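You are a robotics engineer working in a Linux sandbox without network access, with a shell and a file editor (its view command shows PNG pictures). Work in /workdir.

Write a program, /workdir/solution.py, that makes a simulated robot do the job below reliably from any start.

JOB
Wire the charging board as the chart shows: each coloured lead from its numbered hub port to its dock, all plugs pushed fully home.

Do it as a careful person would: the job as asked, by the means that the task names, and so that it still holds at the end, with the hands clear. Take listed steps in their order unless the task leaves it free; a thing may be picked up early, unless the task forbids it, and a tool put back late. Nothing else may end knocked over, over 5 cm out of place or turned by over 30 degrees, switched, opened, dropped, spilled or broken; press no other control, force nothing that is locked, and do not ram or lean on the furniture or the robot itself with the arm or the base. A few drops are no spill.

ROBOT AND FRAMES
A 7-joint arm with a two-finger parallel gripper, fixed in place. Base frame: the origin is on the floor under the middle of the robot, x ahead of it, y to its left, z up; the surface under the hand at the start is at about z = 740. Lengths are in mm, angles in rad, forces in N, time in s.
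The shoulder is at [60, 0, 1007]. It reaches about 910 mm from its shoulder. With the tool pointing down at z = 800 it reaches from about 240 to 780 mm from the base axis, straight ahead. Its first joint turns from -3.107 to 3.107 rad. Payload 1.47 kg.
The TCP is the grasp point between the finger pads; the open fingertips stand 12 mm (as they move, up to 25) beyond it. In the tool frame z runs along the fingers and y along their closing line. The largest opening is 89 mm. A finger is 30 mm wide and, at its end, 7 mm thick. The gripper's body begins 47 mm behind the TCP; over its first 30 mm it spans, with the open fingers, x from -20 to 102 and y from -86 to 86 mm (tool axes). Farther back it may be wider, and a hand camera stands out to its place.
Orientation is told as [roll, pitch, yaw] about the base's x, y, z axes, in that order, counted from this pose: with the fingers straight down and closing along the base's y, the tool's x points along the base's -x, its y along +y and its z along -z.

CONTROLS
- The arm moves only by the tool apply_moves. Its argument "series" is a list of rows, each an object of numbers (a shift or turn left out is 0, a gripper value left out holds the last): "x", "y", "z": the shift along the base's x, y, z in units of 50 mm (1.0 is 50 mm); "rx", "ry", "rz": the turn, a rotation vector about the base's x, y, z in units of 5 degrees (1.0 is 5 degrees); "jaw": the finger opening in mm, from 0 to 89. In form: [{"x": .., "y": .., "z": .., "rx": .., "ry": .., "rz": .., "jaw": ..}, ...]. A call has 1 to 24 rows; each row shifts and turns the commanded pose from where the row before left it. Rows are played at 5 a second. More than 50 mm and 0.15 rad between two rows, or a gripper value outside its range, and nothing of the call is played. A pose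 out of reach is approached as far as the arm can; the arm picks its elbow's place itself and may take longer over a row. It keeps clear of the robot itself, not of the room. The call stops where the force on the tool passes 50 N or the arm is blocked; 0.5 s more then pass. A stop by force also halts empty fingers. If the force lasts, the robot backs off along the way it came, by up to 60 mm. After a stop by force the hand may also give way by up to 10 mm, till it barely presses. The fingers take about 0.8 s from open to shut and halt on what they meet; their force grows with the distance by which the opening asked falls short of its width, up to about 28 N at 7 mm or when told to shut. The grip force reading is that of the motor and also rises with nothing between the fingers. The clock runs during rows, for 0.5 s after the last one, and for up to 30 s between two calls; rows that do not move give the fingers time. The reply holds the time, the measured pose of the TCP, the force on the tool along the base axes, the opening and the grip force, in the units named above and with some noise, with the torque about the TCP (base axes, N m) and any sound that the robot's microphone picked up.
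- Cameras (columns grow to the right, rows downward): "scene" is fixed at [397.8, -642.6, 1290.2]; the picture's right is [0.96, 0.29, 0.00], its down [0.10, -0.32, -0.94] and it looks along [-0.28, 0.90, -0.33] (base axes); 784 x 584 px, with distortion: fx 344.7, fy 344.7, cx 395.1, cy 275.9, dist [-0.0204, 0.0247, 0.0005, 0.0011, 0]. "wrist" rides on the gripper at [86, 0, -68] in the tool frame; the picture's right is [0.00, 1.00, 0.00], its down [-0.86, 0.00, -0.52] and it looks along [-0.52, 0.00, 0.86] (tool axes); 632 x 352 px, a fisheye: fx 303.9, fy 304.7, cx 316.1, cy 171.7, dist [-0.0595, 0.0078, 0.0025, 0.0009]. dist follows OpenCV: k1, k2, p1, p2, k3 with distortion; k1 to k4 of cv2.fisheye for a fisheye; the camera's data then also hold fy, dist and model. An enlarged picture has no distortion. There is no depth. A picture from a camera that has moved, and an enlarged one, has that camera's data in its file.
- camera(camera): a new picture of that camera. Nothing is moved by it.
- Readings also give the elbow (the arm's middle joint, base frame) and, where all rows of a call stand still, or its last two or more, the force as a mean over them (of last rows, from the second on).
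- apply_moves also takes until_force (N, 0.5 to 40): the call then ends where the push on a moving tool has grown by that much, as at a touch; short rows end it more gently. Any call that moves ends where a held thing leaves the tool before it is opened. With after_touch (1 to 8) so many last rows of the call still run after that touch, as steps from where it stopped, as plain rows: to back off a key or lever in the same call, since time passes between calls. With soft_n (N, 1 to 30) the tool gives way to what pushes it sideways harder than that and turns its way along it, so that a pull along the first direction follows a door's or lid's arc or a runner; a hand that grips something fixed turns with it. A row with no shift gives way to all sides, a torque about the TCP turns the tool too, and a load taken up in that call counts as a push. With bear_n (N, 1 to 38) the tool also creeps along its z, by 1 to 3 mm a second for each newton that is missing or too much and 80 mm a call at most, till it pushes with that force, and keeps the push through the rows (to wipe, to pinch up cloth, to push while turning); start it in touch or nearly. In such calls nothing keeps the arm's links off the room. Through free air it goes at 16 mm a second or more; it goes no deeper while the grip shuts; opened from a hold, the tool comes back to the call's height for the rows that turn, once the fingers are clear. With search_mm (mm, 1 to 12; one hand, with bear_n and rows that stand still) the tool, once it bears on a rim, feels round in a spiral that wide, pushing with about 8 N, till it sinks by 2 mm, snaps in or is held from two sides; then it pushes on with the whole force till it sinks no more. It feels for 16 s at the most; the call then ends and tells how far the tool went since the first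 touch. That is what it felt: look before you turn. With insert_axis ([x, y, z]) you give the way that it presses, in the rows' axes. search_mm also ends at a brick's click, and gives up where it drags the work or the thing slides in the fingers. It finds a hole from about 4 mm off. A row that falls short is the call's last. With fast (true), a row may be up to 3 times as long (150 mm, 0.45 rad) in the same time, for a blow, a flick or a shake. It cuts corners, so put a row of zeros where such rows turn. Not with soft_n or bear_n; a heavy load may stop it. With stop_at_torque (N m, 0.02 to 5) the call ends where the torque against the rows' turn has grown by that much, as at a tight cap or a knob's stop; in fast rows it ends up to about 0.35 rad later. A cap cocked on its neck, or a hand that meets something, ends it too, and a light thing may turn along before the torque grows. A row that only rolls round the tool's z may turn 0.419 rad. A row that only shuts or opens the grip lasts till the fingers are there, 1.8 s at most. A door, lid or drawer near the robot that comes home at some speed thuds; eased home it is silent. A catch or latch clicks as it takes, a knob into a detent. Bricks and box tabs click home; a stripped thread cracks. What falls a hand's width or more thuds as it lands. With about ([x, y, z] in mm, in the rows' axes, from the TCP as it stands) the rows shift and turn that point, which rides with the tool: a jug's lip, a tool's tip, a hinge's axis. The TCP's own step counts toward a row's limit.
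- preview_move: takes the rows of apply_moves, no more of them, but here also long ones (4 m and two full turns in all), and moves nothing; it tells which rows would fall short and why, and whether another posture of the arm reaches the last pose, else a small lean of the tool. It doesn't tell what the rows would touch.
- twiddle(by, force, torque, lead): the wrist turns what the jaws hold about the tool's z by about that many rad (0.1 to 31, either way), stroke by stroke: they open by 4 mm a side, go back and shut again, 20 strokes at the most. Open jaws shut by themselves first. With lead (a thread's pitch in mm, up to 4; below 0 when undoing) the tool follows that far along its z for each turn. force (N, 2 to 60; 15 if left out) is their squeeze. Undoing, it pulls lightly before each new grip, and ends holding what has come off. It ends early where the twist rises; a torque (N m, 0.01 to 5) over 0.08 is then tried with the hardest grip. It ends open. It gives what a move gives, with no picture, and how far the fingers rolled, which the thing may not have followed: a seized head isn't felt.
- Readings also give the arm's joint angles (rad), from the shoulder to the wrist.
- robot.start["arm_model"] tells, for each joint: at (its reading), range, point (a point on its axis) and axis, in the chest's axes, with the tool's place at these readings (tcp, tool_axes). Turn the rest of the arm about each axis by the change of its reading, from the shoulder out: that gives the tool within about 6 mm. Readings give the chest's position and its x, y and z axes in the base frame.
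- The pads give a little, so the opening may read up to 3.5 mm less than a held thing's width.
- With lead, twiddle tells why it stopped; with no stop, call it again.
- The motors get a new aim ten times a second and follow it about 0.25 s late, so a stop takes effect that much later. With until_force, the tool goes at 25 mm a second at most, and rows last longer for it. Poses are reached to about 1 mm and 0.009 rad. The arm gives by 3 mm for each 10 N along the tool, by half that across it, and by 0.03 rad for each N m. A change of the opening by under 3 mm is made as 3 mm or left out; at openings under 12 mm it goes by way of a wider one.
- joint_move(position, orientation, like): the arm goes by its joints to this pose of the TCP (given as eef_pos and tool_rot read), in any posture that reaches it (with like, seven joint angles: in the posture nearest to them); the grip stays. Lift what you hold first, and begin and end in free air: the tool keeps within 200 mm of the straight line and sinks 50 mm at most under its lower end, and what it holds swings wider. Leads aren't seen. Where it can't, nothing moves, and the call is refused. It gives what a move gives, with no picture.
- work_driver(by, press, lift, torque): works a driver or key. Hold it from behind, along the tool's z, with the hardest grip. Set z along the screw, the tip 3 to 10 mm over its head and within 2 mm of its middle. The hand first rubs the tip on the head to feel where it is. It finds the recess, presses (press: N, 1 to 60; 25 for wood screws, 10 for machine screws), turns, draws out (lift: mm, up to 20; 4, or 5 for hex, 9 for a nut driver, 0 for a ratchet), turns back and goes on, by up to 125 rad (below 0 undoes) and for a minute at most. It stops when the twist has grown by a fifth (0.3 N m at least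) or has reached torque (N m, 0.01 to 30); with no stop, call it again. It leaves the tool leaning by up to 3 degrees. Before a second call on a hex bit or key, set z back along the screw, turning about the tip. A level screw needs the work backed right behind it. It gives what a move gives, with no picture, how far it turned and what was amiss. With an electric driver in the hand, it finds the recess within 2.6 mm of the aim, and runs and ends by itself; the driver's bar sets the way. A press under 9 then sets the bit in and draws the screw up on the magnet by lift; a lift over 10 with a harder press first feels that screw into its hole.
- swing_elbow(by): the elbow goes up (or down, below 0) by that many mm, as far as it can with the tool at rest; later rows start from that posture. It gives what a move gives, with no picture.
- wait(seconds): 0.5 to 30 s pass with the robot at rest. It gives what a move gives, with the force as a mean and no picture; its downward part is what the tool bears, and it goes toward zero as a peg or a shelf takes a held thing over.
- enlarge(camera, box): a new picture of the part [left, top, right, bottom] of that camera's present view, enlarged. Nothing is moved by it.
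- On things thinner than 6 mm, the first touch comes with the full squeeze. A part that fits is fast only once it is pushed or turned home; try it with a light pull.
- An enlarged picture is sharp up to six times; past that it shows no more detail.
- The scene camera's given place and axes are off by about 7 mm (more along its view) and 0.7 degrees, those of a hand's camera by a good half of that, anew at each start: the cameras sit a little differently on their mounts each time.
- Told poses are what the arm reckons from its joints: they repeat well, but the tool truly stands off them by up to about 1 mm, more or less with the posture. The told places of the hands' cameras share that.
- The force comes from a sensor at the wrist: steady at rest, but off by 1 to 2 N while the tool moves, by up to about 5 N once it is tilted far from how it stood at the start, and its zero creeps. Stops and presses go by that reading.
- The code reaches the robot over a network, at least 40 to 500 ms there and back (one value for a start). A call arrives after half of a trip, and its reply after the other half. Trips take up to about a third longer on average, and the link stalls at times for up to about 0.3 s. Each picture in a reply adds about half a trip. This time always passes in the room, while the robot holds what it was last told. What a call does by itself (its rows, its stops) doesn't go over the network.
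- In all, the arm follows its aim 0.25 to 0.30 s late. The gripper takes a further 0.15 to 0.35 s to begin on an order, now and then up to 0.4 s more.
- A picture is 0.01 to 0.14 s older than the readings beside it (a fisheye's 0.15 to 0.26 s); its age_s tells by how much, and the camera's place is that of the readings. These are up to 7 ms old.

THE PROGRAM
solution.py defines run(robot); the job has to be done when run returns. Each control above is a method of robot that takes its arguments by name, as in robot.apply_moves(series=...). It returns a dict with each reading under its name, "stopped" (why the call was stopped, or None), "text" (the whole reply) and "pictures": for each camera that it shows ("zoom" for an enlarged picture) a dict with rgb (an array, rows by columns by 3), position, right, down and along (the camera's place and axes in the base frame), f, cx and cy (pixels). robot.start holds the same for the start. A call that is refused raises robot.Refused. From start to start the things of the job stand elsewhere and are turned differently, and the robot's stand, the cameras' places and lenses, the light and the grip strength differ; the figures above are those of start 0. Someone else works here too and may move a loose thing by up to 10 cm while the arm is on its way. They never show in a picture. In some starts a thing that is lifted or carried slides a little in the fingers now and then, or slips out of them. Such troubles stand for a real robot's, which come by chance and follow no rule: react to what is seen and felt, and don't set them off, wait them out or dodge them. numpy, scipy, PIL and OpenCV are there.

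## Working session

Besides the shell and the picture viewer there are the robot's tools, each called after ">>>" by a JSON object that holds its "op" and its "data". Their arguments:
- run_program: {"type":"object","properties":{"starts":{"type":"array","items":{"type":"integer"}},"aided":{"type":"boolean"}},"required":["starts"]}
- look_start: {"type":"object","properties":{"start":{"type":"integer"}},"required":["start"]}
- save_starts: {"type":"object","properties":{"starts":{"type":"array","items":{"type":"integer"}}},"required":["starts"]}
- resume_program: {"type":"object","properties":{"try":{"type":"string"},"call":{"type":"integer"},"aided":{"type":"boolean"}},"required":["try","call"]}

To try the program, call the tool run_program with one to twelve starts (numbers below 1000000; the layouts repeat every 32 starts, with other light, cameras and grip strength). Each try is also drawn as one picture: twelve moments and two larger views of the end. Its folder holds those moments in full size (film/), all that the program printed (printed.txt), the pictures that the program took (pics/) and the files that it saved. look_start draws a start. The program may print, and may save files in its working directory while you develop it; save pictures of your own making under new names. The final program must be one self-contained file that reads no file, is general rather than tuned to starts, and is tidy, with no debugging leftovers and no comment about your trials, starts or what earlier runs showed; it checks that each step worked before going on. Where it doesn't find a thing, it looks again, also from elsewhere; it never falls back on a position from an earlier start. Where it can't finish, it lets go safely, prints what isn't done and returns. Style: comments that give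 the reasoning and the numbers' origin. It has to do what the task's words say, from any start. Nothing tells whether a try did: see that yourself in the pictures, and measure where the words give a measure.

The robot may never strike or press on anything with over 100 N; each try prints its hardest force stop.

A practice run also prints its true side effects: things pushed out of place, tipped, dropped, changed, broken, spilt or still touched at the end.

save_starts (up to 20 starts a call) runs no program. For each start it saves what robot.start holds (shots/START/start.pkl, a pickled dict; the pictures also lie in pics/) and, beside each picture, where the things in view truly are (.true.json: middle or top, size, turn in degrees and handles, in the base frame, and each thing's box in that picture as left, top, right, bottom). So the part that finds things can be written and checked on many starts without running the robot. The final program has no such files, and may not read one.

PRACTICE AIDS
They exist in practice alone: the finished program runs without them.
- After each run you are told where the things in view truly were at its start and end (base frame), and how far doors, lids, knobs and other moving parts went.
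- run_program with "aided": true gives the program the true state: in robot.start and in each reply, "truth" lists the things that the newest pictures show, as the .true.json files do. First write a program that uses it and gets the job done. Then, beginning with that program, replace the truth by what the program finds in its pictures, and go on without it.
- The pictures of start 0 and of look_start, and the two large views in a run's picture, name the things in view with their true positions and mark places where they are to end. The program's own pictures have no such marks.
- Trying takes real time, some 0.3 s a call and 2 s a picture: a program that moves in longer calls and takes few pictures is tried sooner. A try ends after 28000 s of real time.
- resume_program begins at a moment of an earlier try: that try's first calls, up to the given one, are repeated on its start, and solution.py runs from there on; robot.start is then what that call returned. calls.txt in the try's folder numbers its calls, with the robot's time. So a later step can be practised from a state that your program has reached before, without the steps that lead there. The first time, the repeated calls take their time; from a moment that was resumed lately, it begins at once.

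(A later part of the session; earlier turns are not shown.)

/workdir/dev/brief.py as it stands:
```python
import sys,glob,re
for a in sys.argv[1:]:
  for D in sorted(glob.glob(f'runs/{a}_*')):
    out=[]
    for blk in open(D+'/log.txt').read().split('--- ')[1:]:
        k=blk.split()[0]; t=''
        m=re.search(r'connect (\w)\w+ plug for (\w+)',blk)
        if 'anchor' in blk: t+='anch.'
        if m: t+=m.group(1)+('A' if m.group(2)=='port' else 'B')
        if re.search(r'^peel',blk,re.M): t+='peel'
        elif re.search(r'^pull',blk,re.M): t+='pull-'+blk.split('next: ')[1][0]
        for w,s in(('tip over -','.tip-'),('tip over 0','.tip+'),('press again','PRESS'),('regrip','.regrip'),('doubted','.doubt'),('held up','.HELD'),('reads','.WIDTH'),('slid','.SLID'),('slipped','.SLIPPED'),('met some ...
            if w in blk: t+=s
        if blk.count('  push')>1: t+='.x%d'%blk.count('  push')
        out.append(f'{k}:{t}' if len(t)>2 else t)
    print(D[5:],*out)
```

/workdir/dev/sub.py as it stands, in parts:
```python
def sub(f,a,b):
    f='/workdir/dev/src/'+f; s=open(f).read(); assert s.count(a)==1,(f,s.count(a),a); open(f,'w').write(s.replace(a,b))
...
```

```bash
            bottomed = "snap" in hand.heard and push > 15
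            on_rim = push > 14 and depth < 1.0
            sliding = depth > end.kind.tip + 3
            if bottomed or on_rim or sliding or push > FIRM:
                break
            loaded = push > 2  # under a push the hand also sags, which a slight rise makes up for
            hand.shift(np.array([0.3 * side, 2.2 if loaded else 1.2, 0.3 * lift + 0.4 * loaded]) @ axes, settle=1)
        for _ in range(4):  # a strained arm would spring against the board as the fingers open
            side, back, lift = axes @ (hand.force - zero)
            if max(abs(side), abs(back), abs(lift)) < 2:
                break
            hand.shift(np.array([0.3 * side, 0.45 * back + 0.17 * lift, 0.3 * lift + 0.17 * back]) @ axes, 2, settle=1)
        log('  push', *trace, 'end', self.offset(held, target), axes @ (hand.force - zero)) #DEV
        return "snap" in hand.heard


def tilt_for(held):
    """The hand's tilt that levels the held plug, as far as its body stays off the docks, its camera off the cables."""
    return np.clip(-held.rise, 0.05, 0.3)


def has_slid(held):
    """Whether a plug is hardly seen, can't be levelled, or sticks out too little or too far to be pushed home."""
    return held.support < 0.6 or abs(held.rise + tilt_for(held)) > 0.08 or not 17 < held.front[0] < 32


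def run(robot):
    hand, job = Hand(robot), None
    try:
        board = locate_board(hand)
        log('mount', hand.mount[:3], hand.mount[3:] * 100, board.origin, np.degrees(board.yaw)) #DEV
        job = Job(hand, board, read_chart(hand, board))
        job.work()
    except Trouble as trouble:
        print(trouble)
    if job is None:
        print("Not done: no lead is wired.")
    elif all(end.home for end in job.ends):
        print("Done: all plugs are home.")
    else:
        print("Not done:", ", ".join(str(end) for end in job.ends if not end.home))
EOF
cat > dev/final.sh <<'EOF'
cd /workdir; cat dev/src/*.py | grep -v '#DEV' > ${1:-solution.py}; python3 -m py_compile ${1:-solution.py}; awk 'length>120{print FILENAME": "FNR": "length}' ${1:-solution.py}; wc -l ${1:-solution.py}
EOF
sh dev/final.sh; python3 dev/lint.py; sed -i 's/return Survey(\[v for/return Planner([v for/' dev/sv.py
cat > dev/t_equiv.py <<'EOF'
import sys,glob,re,pickle,numpy as np
def load(d):
    g={}
    for f in sorted(glob.glob(d+'/[1-7]*.py')): exec(''.join(l for l in open(f) if '#DEV' not in l),g)
    return g
A,B=load('dev/src_028'),load('dev/src')
WIR=[(1,"blue", "face brush"),(2,"orange", "toothbrush"),(3,"green", "flosser"),(4,"red", "lash curler")]
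def go(g,D,k):
    V=[]
    for i in range(3):
        d=pickle.load(open(f'{D}/{k:02d}v{i}.pkl','rb')); v=g['View'](d['pictures']['x'],white=d['white']); v.centre=d['centre']; v.axes=d['axes']; V.append(v)
    b=g['Board'](*d['board']); job=g['Job'](None,b,WIR)
    for e,h in zip(job.ends,pickle.load(open(f'{D}/{k:02d}home.pk','rb'))): e.home=h
    s=job.seen=g.get('Planner',g['Survey'])(V,b,job.ends,[],np.random.default_rng(0)); out={}
    lead=job.choose(); out['lead']=np.array([job.leads.index(lead) if lead else -1])*10
    for i,e in enumerate(job.ends):
        p=s.plugs.get(e) or s.seated.get(e); out[f'p{i}']=np.r_[p.middle,p.support*30,10*s.can_grip(e)] if p else np.zeros(5)
    if lead and job.loose(lead):
        e,gr,pl,t=s.plan_pull(job.loose(lead)); out['pull']=np.r_[gr.point,pl,t*10]
        out['land']=s.landing(e); out['free']=s.free_place(e,pl)
        ends=[e for e in job.loose(lead) if e in s.plugs]; pp=s.plan_peel(ends) if job.hooked(lead) else None; out['peel']=pp[2]-pp[1].point if pp else np.zeros(3)
    return out
for s,ks in ((82,(1,6,7,8,15)),(64,(1,4,5,6,8)),(66,(1,2,5,7)),(67,(3,5,10)),(69,(1,10))):
    for k in ks:
        a,b=[go(g,f'runs/028_start{s}',k) for g in (A,B)]
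        print(s,k,{n:(a[n]-b[n]).round(0).tolist() for n in a if abs(a[n]-b[n]).max()>1.5})
EOF
python3 dev/t_equiv.py
```

```text
solution.py: 1336: 122
1632 solution.py
unused [] [] set()
no method Survey free_place 1341
no method Survey places 1440
no method Survey landing 1449
no method Survey plan_peel 1229
no method Survey free_place 1408
no method Survey plan_pull 1240
no method Survey tether 1472
82 1 {}
82 6 {'p0': [2.0, 0.0, 5.0, 0.0, 0.0]}
82 7 {}
82 8 {}
82 15 {}
64 1 {}
64 4 {}
64 5 {'peel': [3.0, 4.0, 0.0]}
64 6 {'p0': [1.0, -1.0, 0.0, -4.0, 0.0], 'pull': [46.0, -52.0, 0.0, 47.0, -52.0, 0.0, 0.0], 'free': [47.0, -52.0, 0.0]}
64 8 {}
66 1 {}
66 2 {'p4': [-1.0, -0.0, -3.0, -1.0, 0.0], 'peel': [-1.0, -2.0, 0.0]}
66 5 {}
66 7 {}
67 3 {'p5': [0.0, -1.0, -4.0, -1.0, 0.0]}
67 5 {'land': [-70.0, 18.0, 0.0]}
67 10 {'pull': [7.0, -4.0, 0.0, 7.0, -7.0, 0.0, -0.0], 'land': [166.0, -79.0, 0.0], 'free': [7.0, -7.0, 0.0]}
69 1 {}
69 10 {}
```

```bash
cd /workdir; ls; ls dev dev/src; awk 'length>120{print FILENAME":"FNR": "length}' solution.py; grep -n "def seek_room" -A6 dev/src/70_job.py; cat dev/final.sh dev/build.sh
```

```text
__pycache__
dev
pics
runs
shots
solution.py
start0
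dev:
ba.py
base.py
base2.py
brief.py
build.sh
cb.py
exp_chart.py
exp_lift.py
final.sh
hooks.py
kin.py
lint.py
meas.py
naive.py
ov.py
sheet.py
sheet_scene_0.jpg
sheet_scene_1.jpg
sheet_scene_2.jpg
sheet_scene_3.jpg
sheet_wrist_0.jpg
sheet_wrist_1.jpg
sheet_wrist_2.jpg
show.py
src
src_014
src_017
src_020
src_021
src_023
src_024
src_025pre
src_028
sub.py
sv.py
t_chart.py
t_chart0.py
t_chart1.py
t_cross.py
t_cross2.py
t_equiv.py
t_fit.py
t_fit2.py
t_hand.py
t_hand2.py
t_hue.py
t_inhand.py
t_inhand2.py
t_land.py
t_lay.py
t_mirror.py
t_order.py
t_peel.py
t_plan.py
t_reach.py
t_reach2.py
t_reach3.py
t_rise.py
t_seat.py
t_settle.py
t_side.py
t_sl.py
t_sl2.py
t_sl3.py
t_slant.py
t_spot.py
t_tab.py
t_things.py
t_under.py
t_under2.py
v.jpg
v2.jpg
xs.py

dev/src:
10_head.py
20_view.py
30_hand.py
40_board.py
45_locate.py
47_chart.py
50_plugs.py
60_survey.py
70_job.py
solution.py:1336: 122
273:    def seek_room(self):
274-        """Bring what the fingers hold over a free place, on a slant from high up so that the lead lies down drawn out."""
275-        hand, board = self.hand, self.board
276-        u, n, z = board.local(hand.pos)
277-        self.upright()
278-        hand.move(board.point(u, min(n, -110), max(z, TABLE + 90)), step=10, until_force=1.5 * SNAG)
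279-        place = self.seen.free_place(self.end, board.point(u - np.sign(u) * max(z - TABLE - 250, 0), n, z))
cd /workdir; cat dev/src/*.py | grep -v '#DEV' > ${1:-solution.py}; python3 -m py_compile ${1:-solution.py}; awk 'length>120{print FILENAME": "FNR": "length}' ${1:-solution.py}; wc -l ${1:-solution.py}
# usage: build.sh [RUNDIR ROUND [STOP]]
cd /workdir; cat dev/src/*.py dev/hooks.py > solution.py
if [ -n "$1" ]; then echo "RESUME=('/workdir/runs/$1',$2,${1##*start}); STOP=${3:-99}" >> solution.py
 t=$(grep -B1 "^--- $2 " runs/$1/log.txt | head -1 | cut -c3-); grep " $t s" runs/$1/calls.txt
else echo "RESUME=None; STOP=${STOP:-99}" >> solution.py; fi
python3 -m py_compile solution.py
```

```bash
cd /workdir; cat dev/src/70_job.py
```

```text
# ---------------------------------------------------------------------------------------------------- the job


TILT = 0.14  # the hand leans back so far on a level plug, which keeps its body off the things on the docks
HOIST_TILT = 0.7  # leaning back so far, it reaches high enough for a lead to hang free
HANG = 490.0  # the other plug then hangs so far below the TCP (and 40 behind it)
TOUCH = 2.5  # just over the force reading's error on a moving tool
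SNAG = 4.0  # under the 5 N that may draw a seated plug
FIRM = 38.0  # over the 35 N that the stiffest plug takes, and under the arm's own stop at 50 N


class Job:
    """The rounds of looking, choosing and acting."""

    ROUNDS = 60  # eight are needed where nothing is in the way
    PATIENCE = 26  # steps and troubles with one lead before it is given up

    def __init__(self, hand, board, wiring):
        self.hand, self.board = hand, board
        self.leads = [Lead(*row) for row in wiring]
        self.ends = [end for lead in self.leads for end in lead.ends]
        self.dice = np.random.default_rng(0)
        self.failed = []  # where grasps have come to nothing since the last plug went home
        self.seen = None  # the newest survey
        self.end = self.grasp = None  # what the fingers are at
        self.on_top = None  # the lead that was last laid on top of the others

    def work(self):
        """Go on till a survey shows all plugs home, or nothing more is to be tried. The hand ends clear."""
        aside = np.zeros(3)
        for _ in range(self.ROUNDS):
            lead = self.grasp = None
            try:
                self.survey(aside)
                lead = self.choose()
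                dev_survey(self, self.seen, [lead.colour] if lead else []) #DEV
                if lead is None:
                    return
                lead.steps += 1
                self.advance(lead)
                aside = np.zeros(3)
            except Trouble as trouble:
                print(trouble)
                log('TROUBLE', trouble) #DEV
                if lead is not None:
                    lead.troubles += 1
                if self.grasp is not None:
                    self.failed.append(self.grasp.point)
                self.let_go()
                aside = self.dice.uniform(-1, 1, 3) * [40, 20, 20]  # look again from elsewhere
        self.back_off()

    # Looking.

    def survey(self, aside):
        """Map the leads; a plug that has snapped in is doubted only after a second look."""
        for _ in range(2):
            self.seen = Planner(self.look_over(aside), self.board, self.ends, self.failed, self.dice)
            doubted = [end for end in self.ends if end.home and not self.seen.shows_home(end)]
            if not doubted:
                return
            log('doubted', *doubted) #DEV
        for end in doubted:
            print(f"the {end} is no longer seen to be home")
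            end.home = False

    def look_over(self, aside):
        """The views for a survey. The hand heads toward the robot, so that its fingers hide nothing of the table."""
        hand, board = self.hand, self.board
        n, z, tilt = -180, TABLE + 340, -0.31  # the camera then takes in all from the sockets to the table's edge
        self.back_off()
        u = board.local(hand.pos)[0]
        hand.move(board.point(np.clip(u, min(Survey.STATIONS), max(Survey.STATIONS)), n, z), settle=0)
        views = {}
        for station in sorted(Survey.STATIONS, reverse=bool(u > 0)):
            lookout = board.point(*(aside + [station, n, z]))
            yaw = hand.unwound(lookout, board.yaw + np.pi)
            if not views:
                hand.swing(lookout, yaw, tilt)
            # Four rows at rest outlast the arm's lag and the picture's age.
            if not hand.move(lookout, yaw, tilt, jaw=WIDE_OPEN, settle=4):
                raise Trouble("the arm does not get to its lookout")
            views[station] = hand.zoom(board.point(station, -150, TABLE), 230)
        return [views[station] for station in Survey.STATIONS]

    def examine(self, end):
        """Hover over a plug and find anew from close by which end it is and how it lies: it may have been moved."""
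        log('connect', end) #DEV
        rough = self.seen.plugs[end]
        self.hover(end, grasp_of(rough), TILT)
        view = self.hand.zoom(rough.middle, 40)
        dump('h', view, self.board) #DEV
        fits = {one: lying(one.colour, one.kind, rough.front, rough.yaw, view) for one in self.loose(end.lead)}
        self.end = max(fits, key=lambda one: merit(fits[one]))
        plug = fits[self.end]
        log('  hover', plug.kind.name, f'{plug.support:.2f}', self.board.local(plug.middle), plug.middle - rough.middle, np.degrees([plug.rise, plug.roll])) #DEV
        if plug.support < 0.55:
            raise Trouble(f"the {end} is not where it was seen")
        return self.end, plug

    # Choosing.

    def loose(self, lead):
        return [end for end in lead.ends if end not in self.seen.seated]

    def pins(self, lead, other):
        """Whether a wholly loose lead lies across another that has yet to be moved."""
        return len(self.loose(lead)) == 2 and bool(self.loose(other)) and self.seen.lies_on(lead, other)

    def hooked(self, lead):
        """The loose leads that pass both over and under this one."""
        return [other for other in self.leads if self.pins(lead, other) and self.pins(other, lead)]

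    def hindrance(self, first, later):
        """How much speaks against wiring one lead before another."""
        left, right = sorted(end.u for end in first.ends)
        plugs = [self.board.local(self.seen.plugs[end].middle) for end in later.ends if end in self.seen.plugs]
        # A wired lead hangs in a loop before its two sockets, and the plugs that lie there get under it.
        covered = sum((n + 270) / 100 * np.clip(1 - max(left - u, u - right) / 100, 0.05, 1) for u, n, _ in plugs)
        return (covered + 5 * (later is self.on_top) + 10 * (2 - len(self.loose(later)))  # finish what is begun
                + 30 * self.pins(later, first)  # take from the top
                + 5 * len(self.hooked(later))  # unhook while there is room
                + 100 * (first.steps // 10))  # let a stubborn lead wait

    def choose(self):
        """The lead to go on with, or None: the first of the order in which the leads hinder each other least."""
        left = [lead for lead in self.leads
                if lead.steps + lead.troubles < self.PATIENCE and not all(end.home for end in lead.ends)]
        if not left:
            return None
        costs = {pair: self.hindrance(*pair) for pair in permutations(left, 2)}
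        return min(permutations(left), key=lambda order: sum(map(costs.get, combinations(order, 2))))[0]

    def advance(self, lead):
        """Take the next step with a lead."""
        unsure = [end for end in lead.ends if end in self.seen.seated and not end.home]
        hooked, loose = self.hooked(lead), self.loose(lead)
        if unsure:
            self.press_again(unsure[0])
        elif hooked:
            self.unhook(lead, hooked[0])
        else:
            if lead.troubles % 4 > 1:  # after two troubles the other end gets its turn
                loose.reverse()
            self.plug_in(loose, hoisting=len(loose) == 2 and self.on_top is not lead)

    def unhook(self, lead, other):
        """Two leads lie hooked into each other, so that lifting either would lift both.

        Lay an end aside that is on top; failing that, plug it in, which holds its lead while the other is drawn off.
        """
        seen = self.seen

        def shortfall(end):
            path = seen.free_part(end)[1]
            return distance(path[-1], self.board.socket(end.u)) - 4 * len(path)

        ends = [end for one, two in ((lead, other), (other, lead)) for end in one.ends
                if end in seen.plugs and seen.cuts(seen.free_part(end)[0], two.colour)]
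        plan = seen.plan_peel(ends) if lead.peels + other.peels < 3 else None
        if plan is not None:
            log('peel', plan[0], plan[3]) #DEV
            lead.peels += 1
            self.pull(*plan)
        else:
            log('anchor', *ends) #DEV
            self.plug_in([min(ends, key=shortfall)] if ends else lead.ends, hoisting=False)

    def plug_in(self, ends, hoisting):
        """Plug in one of these ends of a lead, or first bring one to lie so that it can be taken."""
        free = list(filter(self.seen.can_grip, ends))
        if not free:
            self.pull(*self.seen.plan_pull(ends))
            return
        end, plug = self.examine(min(free, key=lambda one: self.seen.plugs[one].on_side))
        # The hand follows a plug's pitch, beyond what may be the fit's error, as far as its wrist stays off the
        # things on the docks: they begin 39 behind the faces and are up to 290 high, and the body is 55 deep.
        pitch = plug.rise - np.clip(plug.rise, -0.06, 0.02)
        self.close_on(grasp_of(plug), np.clip(TILT + pitch, (self.board.local(plug.middle)[1] + 25) / 290, 0.25))
        if 9 < self.hand.width < 21 and not self.holds_flat(plug):  # between a plug's height and its diagonal
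            self.tip_over(end, plug)
            return
        held = self.gripped(plug)
        self.guarded(self.hand.pos + 40 * UP, tilt=TILT)
        if hoisting:
            self.hoist(end)
        else:
            self.carry(end)
        self.connect(end, held)

    # Taking hold and letting go.

    def back_off(self):
        """Straight up from among the leads, then away from the things on the board."""
        hand = self.hand
        u, n, z = self.board.local(hand.pos)
        if z < TABLE + 95:  # the fingertips are then above the boxes
            hand.move(at_height(hand.pos, TABLE + 95), step=12, settle=0)
        if n > -130:
            hand.move(self.board.point(u, -140, max(z, TABLE + 130)), settle=0)

    def upright(self):
        """Get out of an awkward posture, if there is room for it."""
        hand = self.hand
        _, n, z = self.board.local(hand.pos)
        if (z > TABLE + 150 and n < -110) or z > TABLE + 330:
            hand.swing(hand.pos, hand.yaw, hand.tilt)

    def hover(self, end, grasp, tilt, height=70):
        """Turn the hand high up and away from the board, then bring it over a grasp."""
        hand = self.hand
        self.end, self.grasp = end, grasp
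        above = grasp.tcp(tilt) + height * UP
        yaw = hand.unwound(above, grasp.yaw)
        u, n, _ = self.board.local(above)
        high = self.board.point(np.clip(u, -350, 350), min(n, -170), TABLE + 260)
        hand.swing(high, yaw + bearing(high) - bearing(above), tilt)
        if not hand.move(above, yaw, tilt, jaw=grasp.opening, step=25, settle=2):
            raise Trouble("the arm does not get over the lead")

    def close_on(self, grasp, tilt):
        """Feel for the table and shut the fingers a millimetre above it."""
        hand = self.hand
        low = grasp.tcp(tilt)
        if hand.pos[2] > low[2] + 50:
            hand.move(low + 50 * UP, hand.nearest(grasp.yaw), tilt, jaw=grasp.opening, settle=0)
        if hand.move(low + 6 * UP, hand.nearest(grasp.yaw), tilt, step=5, until_force=TOUCH):
            hand.move(low - 4 * UP, hand.nearest(grasp.yaw), tilt, step=1.5, until_force=TOUCH)
        height = hand.pos[2] - low[2]
        log('  touch', f'{height:.1f}', (hand.pos - low) @ hand.axes, f'{tilt:.2f}') #DEV
        if height > 2.2:  # over half a cable's thickness
            raise Trouble(f"the fingers met something {height:.0f} mm above the table")
        hand.shift(UP, settle=1)
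        hand.set_jaw(0, 5)
        log('  grip', hand.width, hand.reply['finger_force']) #DEV
        if not self.holding():
            raise Trouble("the fingers shut on nothing")

    def holding(self):
        """Whether anything is in the shut fingers; a cable reads less than its thickness, as the pads give."""
        return self.hand.shut and self.hand.width >= 1.5

    def holds_flat(self, plug):
        return abs(self.hand.width - plug.kind.width) <= 0.8

    def gripped(self, plug):
        """The pose in the hand of a plug that has just been gripped: the pads have centred and squared it."""
        hand = self.hand
        if not self.holds_flat(plug):
            raise Trouble(f"the grip on the {plug.colour} plug reads {hand.width} mm")
        held = plug.seen_from(hand.pos, hand.axes)
        return Plug(plug.colour, plug.kind, held.front * [1, 0, 1], attitude(0, held.rise))

    def guarded(self, pos, yaw=None, tilt=None, **options):
        """Move with a lead in hand. A tug may pass, so go on after it; two within 40 mm are a snag."""
        hand = self.hand
        width, stopped_at = hand.width, None
        while True:
            arrived = hand.move(pos, yaw, tilt, step=20, until_force=SNAG, **options)
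            if hand.width < width / 2 or not self.holding():
                raise Trouble("the lead slipped out of the fingers")
            if arrived:
                return
            log('  stop', self.board.local(hand.pos), hand.force, hand.width, (hand.reply["stopped"] or "")[:70]) #DEV
            if stopped_at is not None and distance(hand.pos, stopped_at) < 40:
                raise Trouble("the move with the lead is held up")
            stopped_at = hand.pos
            if not hand.reply["stopped"]:
                self.upright()

    def seek_room(self):
        """Bring what the fingers hold over a free place, on a slant from high up so that the lead lies down drawn out."""
        hand, board = self.hand, self.board
        u, n, z = board.local(hand.pos)
        self.upright()
        hand.move(board.point(u, min(n, -110), max(z, TABLE + 90)), step=10, until_force=1.5 * SNAG)
        place = self.seen.free_place(self.end, board.point(u - np.sign(u) * max(z - TABLE - 250, 0), n, z))
        hand.move(place + 90 * UP, hand.limited(place, hand.yaw), TILT, step=20, until_force=1.5 * SNAG)

    def set_down(self, play=9):
        """Lower the fingertips to 2 mm above the table, or to what lies there, and open them by play."""
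        hand = self.hand
        hand.move(at_height(hand.pos, TABLE + FINGERTIP + 2 + 15 * abs(hand.tilt)), step=5, until_force=TOUCH)
        hand.set_jaw(hand.width + play)

    def let_go(self):
        """Lay down what the fingers hold, and get clear."""
        hand = self.hand
        if self.holding():
            if hand.pos[2] > TABLE + FINGERTIP + 12:
                self.seek_room()
            self.set_down()
        elif hand.shut:
            hand.set_jaw(14)
        self.back_off()

    def regrip(self, held):
        """Let a plug that has slid lie down between the loosened fingers, and take it anew."""
        hand = self.hand
        log('  regrip') #DEV
        self.seek_room()
        self.set_down(play=4)
        front = hand.pos + hand.axes @ [np.clip(held.front[0], GRIP - 10, GRIP + 10), 0, -FINGERTIP]
        plug = Plug(held.colour, held.kind, at_height(front, TABLE + held.kind.resting(0)), attitude(hand.yaw))
        self.close_on(grasp_of(plug), TILT)
        held = self.gripped(plug)
        self.guarded(hand.pos + 60 * UP)
        return held

    # Moving leads.

    def pull(self, end, grasp, place, turn):
        """Pinch a lead, lift it over its neighbours and put it down at place."""
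        hand = self.hand
        log('pull', self.board.local(grasp.point), f'{np.degrees(wrap(grasp.yaw - self.board.yaw)):.0f} {grasp.opening:.0f}', self.board.local(place)) #DEV
        self.hover(end, grasp, 0.0)
        view = hand.zoom(grasp.point, 40)
        dump('h', view, self.board) #DEV
        jaws = grasp.area(span(-12, 12, 1), span(-0.5, 0.5, 0.04) * grasp.opening) + 3 * UP
        between = view.sample(jaws, view.colours, cv2.INTER_NEAREST)
        own = between == COLOURS[end.colour]
        log('  between', own.any(axis=0).mean(), np.mean((between > 0) & ~own)) #DEV
        if own.any(axis=0).mean() < 0.3 or np.mean((between > 0) & ~own) > 0.05:
            raise Trouble(f"the {end.colour} lead is not where it was seen")
        self.close_on(grasp, 0.0)
        if hand.width > USB_A.width + 3:
            raise Trouble("the fingers hold more than one plug")
        self.guarded(hand.pos + (25 + distance(place, grasp.point) / 15) * UP)
        self.guarded(at_height(place, hand.pos[2]), hand.limited(place, hand.yaw + turn))
        self.set_down()

    def tip_over(self, end, plug):
        """Roll a plug that does not lie flat by 45 degrees, past its balance, and let it go just above the table.

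        It is rolled the way it leans. If its cable rolls it back, the other way is tried, and then a place on
        the far side of the lead's other socket, where the cable is twisted otherwise.
        """
        hand, board, tried = self.hand, self.board, end.lead.tipped
        lean = plug.roll % np.pi - np.pi / 2
        roll = 0.8 if lean > 0.14 else -0.8
        if len(tried) % 2 and not 0.35 < abs(lean) < 1.2:
            roll = -tried[-1]
        near = hand.pos
        if tried and len(tried) % 2 == 0:
            across = np.sign(end.other.u - board.local(near)[0])
            near = board.point(end.other.u + across * self.dice.uniform(80, 250), -190, TABLE)
        tried.append(roll)
        tips = self.seen.free_place(end, near) + 18 * UP  # the lower finger needs that height to open
        lift = 30 + distance(tips, hand.pos) / 3

        def awkwardness(option):
            """The rolled hand's wrist, 350 from the fingertips, is to stay off the board and within reach."""
            wrist = tips + 350 * attitude(option, 0, roll)[:, 2]
            return max(board.local(wrist)[1] + 90, radius(wrist) - 680, 0) + 10 * abs(option - hand.yaw)

        yaw = min(bearing(tips) - np.pi + span(-2.1, 2.1, 0.1), key=awkwardness)
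        log('  tip over', roll, board.local(tips), f'{yaw - hand.yaw:.1f}') #DEV
        self.guarded(hand.pos + 30 * UP)
        self.guarded((hand.pos + tips) / 2 + lift * UP, (hand.yaw + yaw) / 2, 0.0)
        self.guarded(tips + (FINGERTIP + 15) * UP, yaw)
        self.guarded(tips + attitude(yaw, 0, roll)[:, 2] * FINGERTIP, roll=roll)
        hand.set_jaw(hand.width + 14)
        hand.move(hand.pos + 50 * hand.axes[:, 2], roll=roll, step=10)

    def socket_yaw(self, end):
        return self.hand.unwound(self.board.socket(end.u), self.board.yaw)

    def hoist(self, end):
        """Lift the lead till it hangs free, and lay it down on top of the others on the way to the socket.

        That frees it from under them, lets its twist out, and leaves its other plug where it can be taken next.
        """
        hand, board = self.hand, self.board
        side = np.sign(bearing(board.socket(end.u)) - np.pi - self.socket_yaw(end))

        def over(spot, height):
            """Place and heading for the lead to hang over a spot, with the last joint wound as for the socket."""
            yaw = bearing(spot) - np.pi - side * hand.EASY_TURN
            return spot + 40 * heading(yaw) + height * UP, yaw

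        places = self.seen.places(80, 165)
        too_far = np.maximum(radius(places) - 550, 0)  # farther out the arm does not get high enough
        start = places[np.argmin(distance(places, hand.pos) + 10 * too_far)]
        self.guarded(start + 200 * UP, hand.carried(start))
        self.guarded(start + 380 * UP)
        hand.swing(hand.pos, over(start, 0)[1], TILT)  # while the other plug still lies, the lead can't swing
        self.guarded(*over(start, 400), 0.4)
        self.guarded(*over(start, HANG + 55), HOIST_TILT)
        self.on_top = end.lead
        landing = self.seen.landing(end)
        yaw = over(landing, 0)[1]
        # Led on the way that the hand heads, the hanging plug lies down on a flat face.
        ahead = heading(yaw + np.clip(wrap(board.yaw - yaw), -0.45, 0.45))
        self.guarded(*over(landing - 30 * ahead, HANG + 55), HOIST_TILT)
        self.guarded(*over(landing - 30 * ahead, HANG), HOIST_TILT)
        self.guarded(*over(landing + 70 * ahead, HANG - 70), HOIST_TILT)
        # Sinking by as much as it travels, the hand pays the cable out without dragging that plug.
        lane = board.point(end.u, -190, TABLE)
        height = HANG - 70 - distance(landing + 70 * ahead, lane)
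        self.guarded(*over(lane, max(height, 150)), 0.3)

    def carry(self, end):
        """Take a plug over the other leads to the front of its socket.

        It rises toward its anchor, so that the cable stays slack. For a long way or a wide turn it goes higher,
        so that the cable clears the others and passes under the fingers.
        """
        hand, board = self.hand, self.board
        lane = board.point(end.u, -140, TABLE)
        wide_turn = abs(hand.carried(lane) - self.socket_yaw(end)) > 1.6
        high = wide_turn or (end.other.home and distance(lane, hand.pos) > 200)
        anchor = end.other.anchor(board)
        u, n, _ = board.local(anchor + (hand.pos - anchor) * 300 / max(self.seen.tether(end, hand.pos), 300))
        for place in (board.point(u, min(n, -140), TABLE + (200 if high else 110)), lane + (170 if high else 110) * UP):
            self.guarded(place, hand.carried(place))
        if high:
            hand.swing(hand.pos, self.socket_yaw(end), TILT)
        else:
            self.guarded(hand.pos, hand.limited(lane, self.socket_yaw(end)))

    # Plugging in.

    def connect(self, end, gripped):
        """Bring the gripped plug before its socket and push it home, till it is heard to snap in."""
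        hand, board = self.hand, self.board
        self.approach(end, gripped)
        held, regripped = gripped, False
        for across, up in ((0, 0), (0, 0), (0, 1), (0, -1), (1, 0), (-1, 0)):  # the arm is true to about 1 mm
            held, target, ray = self.sight(end, gripped, held)
            if has_slid(held):
                if regripped:
                    raise Trouble(f"the {end} does not stay straight in the fingers")
                print(f"the {end} has slid in the fingers")
                gripped = held = self.regrip(held)
                regripped = True
                self.approach(end, held)
                continue
            # The picture tells where the tip is across the line of sight, the touch where it is along it.
            target = target + ray * self.feel_face(held, target) + across * board.u + up * UP
            self.set_tip(held, target - 5 * board.n, step=4)
            self.set_tip(held, target - 3 * board.n)
            self.set_tip(held, target - 1.5 * board.n, settle=3)
            if self.push(end, held, target, hand.force):
                hand.set_jaw(end.kind.width + 9)  # no wider, for the next port is only 40 off
                end.home = True
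                self.failed.clear()
                return
            hand.shift(-12 * board.n, 4, settle=1)
        raise Trouble(f"the {end} does not go in")

    def press_again(self, end):
        """Take hold of a plug that is in its socket, but askew or not fully home, and push it in straight.

        It may have snapped in before, so only the next survey tells whether that has helped.
        """
        hand, plug = self.hand, self.seen.seated[end]
        log('press again', end, self.board.local(plug.front)) #DEV
        grasp, height = grasp_of(plug), SOCKET_Z - TABLE - 5  # the fingertips level with the plug's underside
        grasp.yaw = self.board.yaw
        self.hover(end, grasp, TILT, height + 40)
        if not hand.move(grasp.tcp(TILT) + height * UP, step=5, settle=3, until_force=SNAG):
            raise Trouble(f"the fingers do not get round the {end}")
        zero = hand.force
        hand.set_jaw(0, 5)
        held = self.gripped(plug)
        socket = self.board.socket(end.u)
        hand.shift(-self.offset(held, socket)[0] * self.board.u, 3, settle=1)
        self.push(end, held, socket, zero)
        hand.set_jaw(end.kind.width + 9)
        end.home = True

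    def approach(self, end, held):
        """Come down before the socket from above the cables that hang there."""
        socket, inward = self.board.socket(end.u), self.board.n
        self.guarded(self.place_for(held, socket - 60 * inward + 40 * UP), self.socket_yaw(end), tilt_for(held))
        self.guarded(self.place_for(held, socket - 25 * inward + 25 * UP))
        self.guarded(self.place_for(held, socket - 16 * inward))

    def place_for(self, held, tip):
        """The TCP's place that puts the held plug's tip there, square to the board."""
        return tip - attitude(self.board.yaw, tilt_for(held)) @ held.tip

    def set_tip(self, held, tip, **options):
        self.hand.move(self.place_for(held, tip), self.hand.nearest(self.board.yaw), tilt_for(held), **options)

    def offset(self, held, target):
        """The tip's place from target, along the board's axes."""
        tip = held.placed(self.hand.pos, self.hand.axes).tip
        return self.board.local(tip) - self.board.local(target)

    def sight(self, end, gripped, held):
        """How the plug sits in the hand, where its socket is, and the line of sight for each mm into the face.

        Plug and socket are taken from one picture and from close together, so that the camera's errors cancel.
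        The tip is held a little low, to leave the socket in view.
        """
        hand, board = self.hand, self.board
        socket = board.socket(end.u)
        for lower in (1, 3, 5, 2):
            short = 10 * board.n + lower * UP
            self.set_tip(held, socket - short, step=5, settle=3, until_force=SNAG)
            view = hand.zoom(socket - 25 * board.n, 30)
            dump('s', view, board) #DEV
            plug = in_fingers(gripped.placed(hand.pos, hand.axes), view)
            before = held #DEV
            held = plug.seen_from(hand.pos, hand.axes)
            seen = find_socket(view, board, end.u, 4)
            log('  sight', f'{plug.support:.2f}', held.tip, held.tip - before.tip, f'{np.degrees(plug.rise):.1f}', None if seen is None else board.local(seen) - [end.u, 0, SOCKET_Z], hand.width, np.round(hand.reply['joint angles'], 1)) #DEV
            if has_slid(held):
                return held, None, None
            if seen is not None and distance(plug.tip + short, seen) < 3:
                return held, seen, (seen - view.centre) / ((seen - view.centre) @ board.n)
        raise Trouble(f"the socket for the {end} is not to be seen")

    def feel_face(self, held, target):
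        """How much farther than reckoned the tip goes till it touches the plain face, 8 mm above the socket."""
        hand, board = self.hand, self.board
        self.set_tip(held, target + 8 * UP - 6 * board.n, step=4)
        self.set_tip(held, target + 8 * UP - 4 * board.n, settle=3)
        zero = hand.force #DEV
        hand.shift(11 * board.n, 22, until_force=TOUCH)
        hand.shift(1.5 * board.n, settle=2)  # the hand gives way after a stop; this brings it back in touch
        deeper = self.offset(held, target)[1]
        log('  face', self.offset(held, target), f'{(hand.force - zero) @ board.n:.1f}') #DEV
        hand.shift(-6 * board.n, 2)
        if deeper > 6:
            raise Trouble("the tip did not meet the face where it should")
        return deeper

    def push(self, end, held, target, zero):
        """Push in short steps, giving way to side forces, then take all force off; True if the plug snapped in.

        The arm gives by up to 0.3 mm for each newton, so that much shift undoes a force.
        """
        hand, board = self.hand, self.board
        axes = np.array([board.u, board.n, UP])
        hand.heard = ""
        trace = [self.offset(held, target)] #DEV
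        for _ in range(24):
            side, push, lift = axes @ (hand.force - zero) * [1, -1, 1]
            depth = self.offset(held, target)[1]
            trace.append(f"{depth:.1f}/{push:.0f}" + '*' * ('snap' in hand.heard)) #DEV
            bottomed = "snap" in hand.heard and push > 15
            on_rim = push > 14 and depth < 1.0
            sliding = depth > end.kind.tip + 3
            if bottomed or on_rim or sliding or push > FIRM:
                break
            loaded = push > 2  # under a push the hand also sags, which a slight rise makes up for
            hand.shift(np.array([0.3 * side, 2.2 if loaded else 1.2, 0.3 * lift + 0.4 * loaded]) @ axes, settle=1)
        for _ in range(4):  # a strained arm would spring against the board as the fingers open
            side, back, lift = axes @ (hand.force - zero)
            if max(abs(side), abs(back), abs(lift)) < 2:
                break
            hand.shift(np.array([0.3 * side, 0.45 * back + 0.17 * lift, 0.3 * lift + 0.17 * back]) @ axes, 2, settle=1)
        log('  push', *trace, 'end', self.offset(held, target), axes @ (hand.force - zero)) #DEV
        return "snap" in hand.heard


def tilt_for(held):
    """The hand's tilt that levels the held plug, as far as its body stays off the docks, its camera off the cables."""
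    return np.clip(-held.rise, 0.05, 0.3)


def has_slid(held):
    """Whether a plug is hardly seen, can't be levelled, or sticks out too little or too far to be pushed home."""
    return held.support < 0.6 or abs(held.rise + tilt_for(held)) > 0.08 or not 17 < held.front[0] < 32


def run(robot):
    hand, job = Hand(robot), None
    try:
        board = locate_board(hand)
        log('mount', hand.mount[:3], hand.mount[3:] * 100, board.origin, np.degrees(board.yaw)) #DEV
        job = Job(hand, board, read_chart(hand, board))
        job.work()
    except Trouble as trouble:
        print(trouble)
    if job is None:
        print("Not done: no lead is wired.")
    elif all(end.home for end in job.ends):
        print("Done: all plugs are home.")
    else:
        print("Not done:", ", ".join(str(end) for end in job.ends if not end.home))
```

```bash
cd /workdir; python3 - <<'E'
import sys; sys.path.insert(0,'dev')
from sub import sub
sub('dev/src/70_job.py','"""Bring what the fingers hold over a free place, on a slant from high up so that the lead lies down drawn out."""','"""Bring what the fingers hold over a free place; from high up on a slant, so that the lead is drawn out."""')
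E
STOP=34 sh dev/build.sh; awk 'length>120' dev/src/*.py | grep -v '#DEV'; cat dev/hooks.py
```

```text
        """Bring what the fingers hold over a free place, on a slant from high up so that the lead lies down drawn out."""


import pickle, time
np.set_printoptions(precision=1,suppress=True,linewidth=250)
LOG=open('log.txt','w'); ROUND=[0]; SEEN={}
def log(*a): print(*a,file=LOG,flush=True)
def pack(v): return dict(pictures={'x':v.picture},centre=v.centre,axes=v.axes,tool=v.tool)
def dump(name,v,board):
    name=f'{ROUND[0]:02d}{name}'; SEEN[name]=SEEN.get(name,-1)+1
    pickle.dump(dict(pack(v),board=(*board.origin[:2],board.yaw),white=HAND[0].white,pos=HAND[0].pos,hand=HAND[0].axes),open(f'{name}{SEEN[name]}.pkl','wb'))
HAND=[None]
_init=Hand.__init__
def _i(self,robot): HAND[0]=self; _init(self,robot)
Hand.__init__=_i
def dev_survey(job,survey,todo):
    ROUND[0]+=1
    for v in survey.views: dump('v',v,job.board)
    pickle.dump([e.home for e in job.ends],open(f'{ROUND[0]:02d}home.pk','wb'))
    log(f'--- {ROUND[0]} t={job.hand.reply["clock"]:.0f} edge {survey.edge} next: {todo[0] if todo else None}; seated',*[f'{p.support:.2f}/{job.board.local(p.front)[1]:+.1f}/{np.degrees(wrap(p.yaw-job.board.yaw)):.0f}' for p in survey.seated.values()],'POP'*('pop' in job.hand.heard))
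    log('   ',' '.join(f"{e.colour[0]}{'AB'[e.kind is not USB_A]}:"+('?' if e not in survey.plugs else '{:.0f},{:.0f},{:.0f}'.format(*job.board.local(survey.plugs[e].middle)[:2],np.degrees(wrap(survey.plugs[e].yaw-job.board.yaw)))+f'({survey.plugs[e].support:.2f}'+'S'*int(survey.plugs[e].on_side)+')') for e in job.ends if not e.home))

_move=Hand.move
def _m(self,pos,yaw=None,tilt=None,**k):
    q0=np.round(self.reply['joint angles'],2).tolist(); ok=_move(self,pos,yaw,tilt,**k)
    if not ok and not ('until_force' in k and 'force' in (self.reply['stopped'] or '')):
        log('  SHORT',self.pos-pos,None if yaw is None else round(self.yaw-yaw,2),q0,np.round(self.reply['joint angles'],2).tolist(),self.reply['elbow'][2],self.reply['stopped'])
    return ok
Hand.move=_m
_run=run
def run(robot):
    global locate_board, read_chart
    if RESUME:
        d=pickle.load(open(RESUME[0]+f'/{RESUME[1]:02d}v0.pkl','rb')); homes=pickle.load(open(RESUME[0]+f'/{RESUME[1]:02d}home.pk','rb'))
        st=pickle.load(open(f'/workdir/shots/{RESUME[2]}/start.pkl','rb'))
        def _j(self,robot):
            HAND[0]=self
            class R: start=st
            _init(self,R); self.robot=robot; self.read(robot.start); self.white=d['white']
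            p=d['pictures']['x']; told=np.array([p[k] for k in('right','down','along')])
            self.mount=np.r_[(d['centre']-p['position'])@d['tool'],Rotation.from_matrix(d['axes'].T@told).as_rotvec()@d['tool']]
        Hand.__init__=_j; locate_board=lambda hand: Board(*d['board']); ROUND[0]=RESUME[1]-1
        read_chart=lambda h,b:[(1,"blue", "face brush"),(2,"orange", "toothbrush"),(3,"green", "flosser"),(4,"red", "lash curler")]
        _w=Job.work
        def w(self):
            for e,h in zip(self.ends,homes): e.home=h
            _w(self)
        Job.work=w
    _run(robot)
_sv=Job.survey
def _s(self,aside):
    if ROUND[0]>=STOP: raise SystemExit
    log(f'@ {self.hand.reply["clock"]:.1f}'); return _sv(self,aside)
Job.survey=_s

_sw=Hand.swing
def _w2(self,pos,yaw,tilt):
    q0=np.round(self.reply['joint angles'],1); t=self.reply['clock']; w=self.width; _sw(self,pos,yaw,tilt)
    if np.linalg.norm(self.pos-pos)>4 or self.reply['stopped'] or abs(q0[2])>1 or abs(self.reply['joint angles'][2])>.4: log('  SWING',self.pos-pos,q0,np.round(self.reply['joint angles'],1),f"{self.reply['clock']-t:.1f}",self.reply['stopped'])
Hand.swing=_w2
import os,re
_mm=re.search(r'start(\d+)',os.getcwd()); VARIANT=int(_mm.group(1))//32 if _mm else 0; log('cwd',os.getcwd(),VARIANT)Traceback (most recent call last):
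  File "<stdin>", line 3, in <module>
  File "/workdir/dev/sub.py", line 2, in sub
    f='/workdir/dev/src/'+f; s=open(f).read(); assert s.count(a)==1,(f,s.count(a),a); open(f,'w').write(s.replace(a,b))
                               ~~~~^^^
FileNotFoundError: [Errno 2] No such file or directory: '/workdir/dev/src/dev/src/70_job.py'
```

>>> {"op": "run_program", "data": {"starts": [114,110]}}

```text
start 114: the program ran to its end; ended at 1197 s after 498 calls; force stops 0; side effects: none; picture: runs/029_start114/film.png
truly, at the start (base frame, mm): blue lead middle [503.0, 145.0, 743.0]; blue plug middle [405.0, 235.0, 745.0], turned 35.0 degrees; blue plug middle [455.0, 268.0, 745.0], turned 35.0 degrees; orange lead middle [215.0, 701.0, 774.0]; orange plug middle [234.0, 587.0, 745.0], turned -164.0 degrees; orange plug middle [291.0, 603.0, 746.0], turned -164.0 degrees; green lead middle [218.0, 497.0, 743.0]; green plug middle [288.0, 383.0, 745.0], turned -135.0 degrees; green plug middle [331.0, 425.0, 746.0], turned -135.0 degrees; red lead middle [505.0, 377.0, 743.0]; red plug middle [382.0, 427.0, 745.0], turned 55.0 degrees; red plug middle [418.0, 476.0, 745.0], turned 55.0 degrees
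truly, at the end (base frame, mm): blue lead middle [267.0, 479.0, 758.0]; blue plug middle [375.0, 535.0, 780.0], turned -43.0 degrees; blue plug middle [293.0, 608.0, 780.0], turned 138.0 degrees; orange lead middle [244.0, 550.0, 757.0]; orange plug middle [404.0, 508.0, 780.0], turned -43.0 degrees; orange plug middle [199.0, 698.0, 780.0], turned -46.0 degrees; green lead middle [469.0, 315.0, 780.0]; green plug middle [434.0, 480.0, 780.0], turned -42.0 degrees; green plug middle [639.0, 290.0, 780.0], turned -43.0 degrees; red lead middle [451.0, 312.0, 774.0]; red plug middle [463.0, 453.0, 780.0], turned -42.0 degrees; red plug middle [543.0, 378.0, 780.0], turned 137.0 degrees; water flosser middle [690.0, 345.0, 907.0], turned -43.0 degrees; lash curler middle [595.0, 433.0, 864.0], turned -43.0 degrees
the fingers met something 3 mm above the table
Done: all plugs are home.

start 110: the program ran to its end; ended at 1356 s after 527 calls; force stops 0; side effects: none; picture: runs/029_start110/film.png
truly, at the start (base frame, mm): blue lead middle [359.0, 215.0, 743.0]; blue plug middle [274.0, 318.0, 745.0], turned 27.0 degrees; blue plug middle [328.0, 344.0, 745.0], turned 27.0 degrees; orange lead middle [270.0, 492.0, 744.0]; orange plug middle [353.0, 391.0, 745.0], turned -128.0 degrees; orange plug middle [391.0, 438.0, 746.0], turned -128.0 degrees; green lead middle [191.0, 596.0, 743.0]; green plug middle [245.0, 474.0, 745.0], turned -143.0 degrees; green plug middle [293.0, 509.0, 746.0], turned -143.0 degrees; red lead middle [476.0, 225.0, 743.0]; red plug middle [399.0, 334.0, 745.0], turned 22.0 degrees; red plug middle [455.0, 355.0, 745.0], turned 22.0 degrees; water flosser middle [702.0, 269.0, 907.0], turned -50.0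 degrees; lash curler middle [618.0, 369.0, 864.0], turned -50.0 degrees
truly, at the end (base frame, mm): blue lead middle [286.0, 496.0, 756.0]; blue plug middle [413.0, 497.0, 780.0], turned -51.0 degrees; blue plug middle [342.0, 580.0, 780.0], turned 130.0 degrees; orange lead middle [287.0, 512.0, 753.0]; orange plug middle [439.0, 466.0, 780.0], turned -51.0 degrees; orange plug middle [259.0, 680.0, 780.0], turned -50.0 degrees; green lead middle [503.0, 255.0, 765.0]; green plug middle [465.0, 434.0, 780.0], turned -47.0 degrees; green plug middle [645.0, 221.0, 780.0], turned -50.0 degrees; red lead middle [423.0, 301.0, 769.0]; red plug middle [490.0, 405.0, 780.0], turned -50.0 degrees; red plug middle [560.0, 320.0, 779.0], turned 130.0 degrees; water flosser middle [702.0, 269.0, 907.0], turned -50.0 degrees; lash curler middle [618.0, 369.0, 864.0], turned -50.0 degrees
Done: all plugs are home.
```

```bash
cd /workdir; python3 - <<'E'
import sys; sys.path.insert(0,'dev')
from sub import sub
sub('70_job.py','"""Bring what the fingers hold over a free place, on a slant from high up so that the lead lies down drawn out."""','"""Bring what the fingers hold over a free place; from high up on a slant, so that the lead is drawn out."""')
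E
STOP=34 sh dev/build.sh; awk 'length>120' dev/src/*.py | grep -v '#DEV'; python3 dev/brief.py 029
```

```text
029_start110 oA oB rA 4:rB.tip+ 5:rB.tip+ 6:rB.tip+ rB gA gB bA bB 
029_start114 rA 2:pull-r.MET 3:pull-r rB gA gB oA oB bA bB 
```

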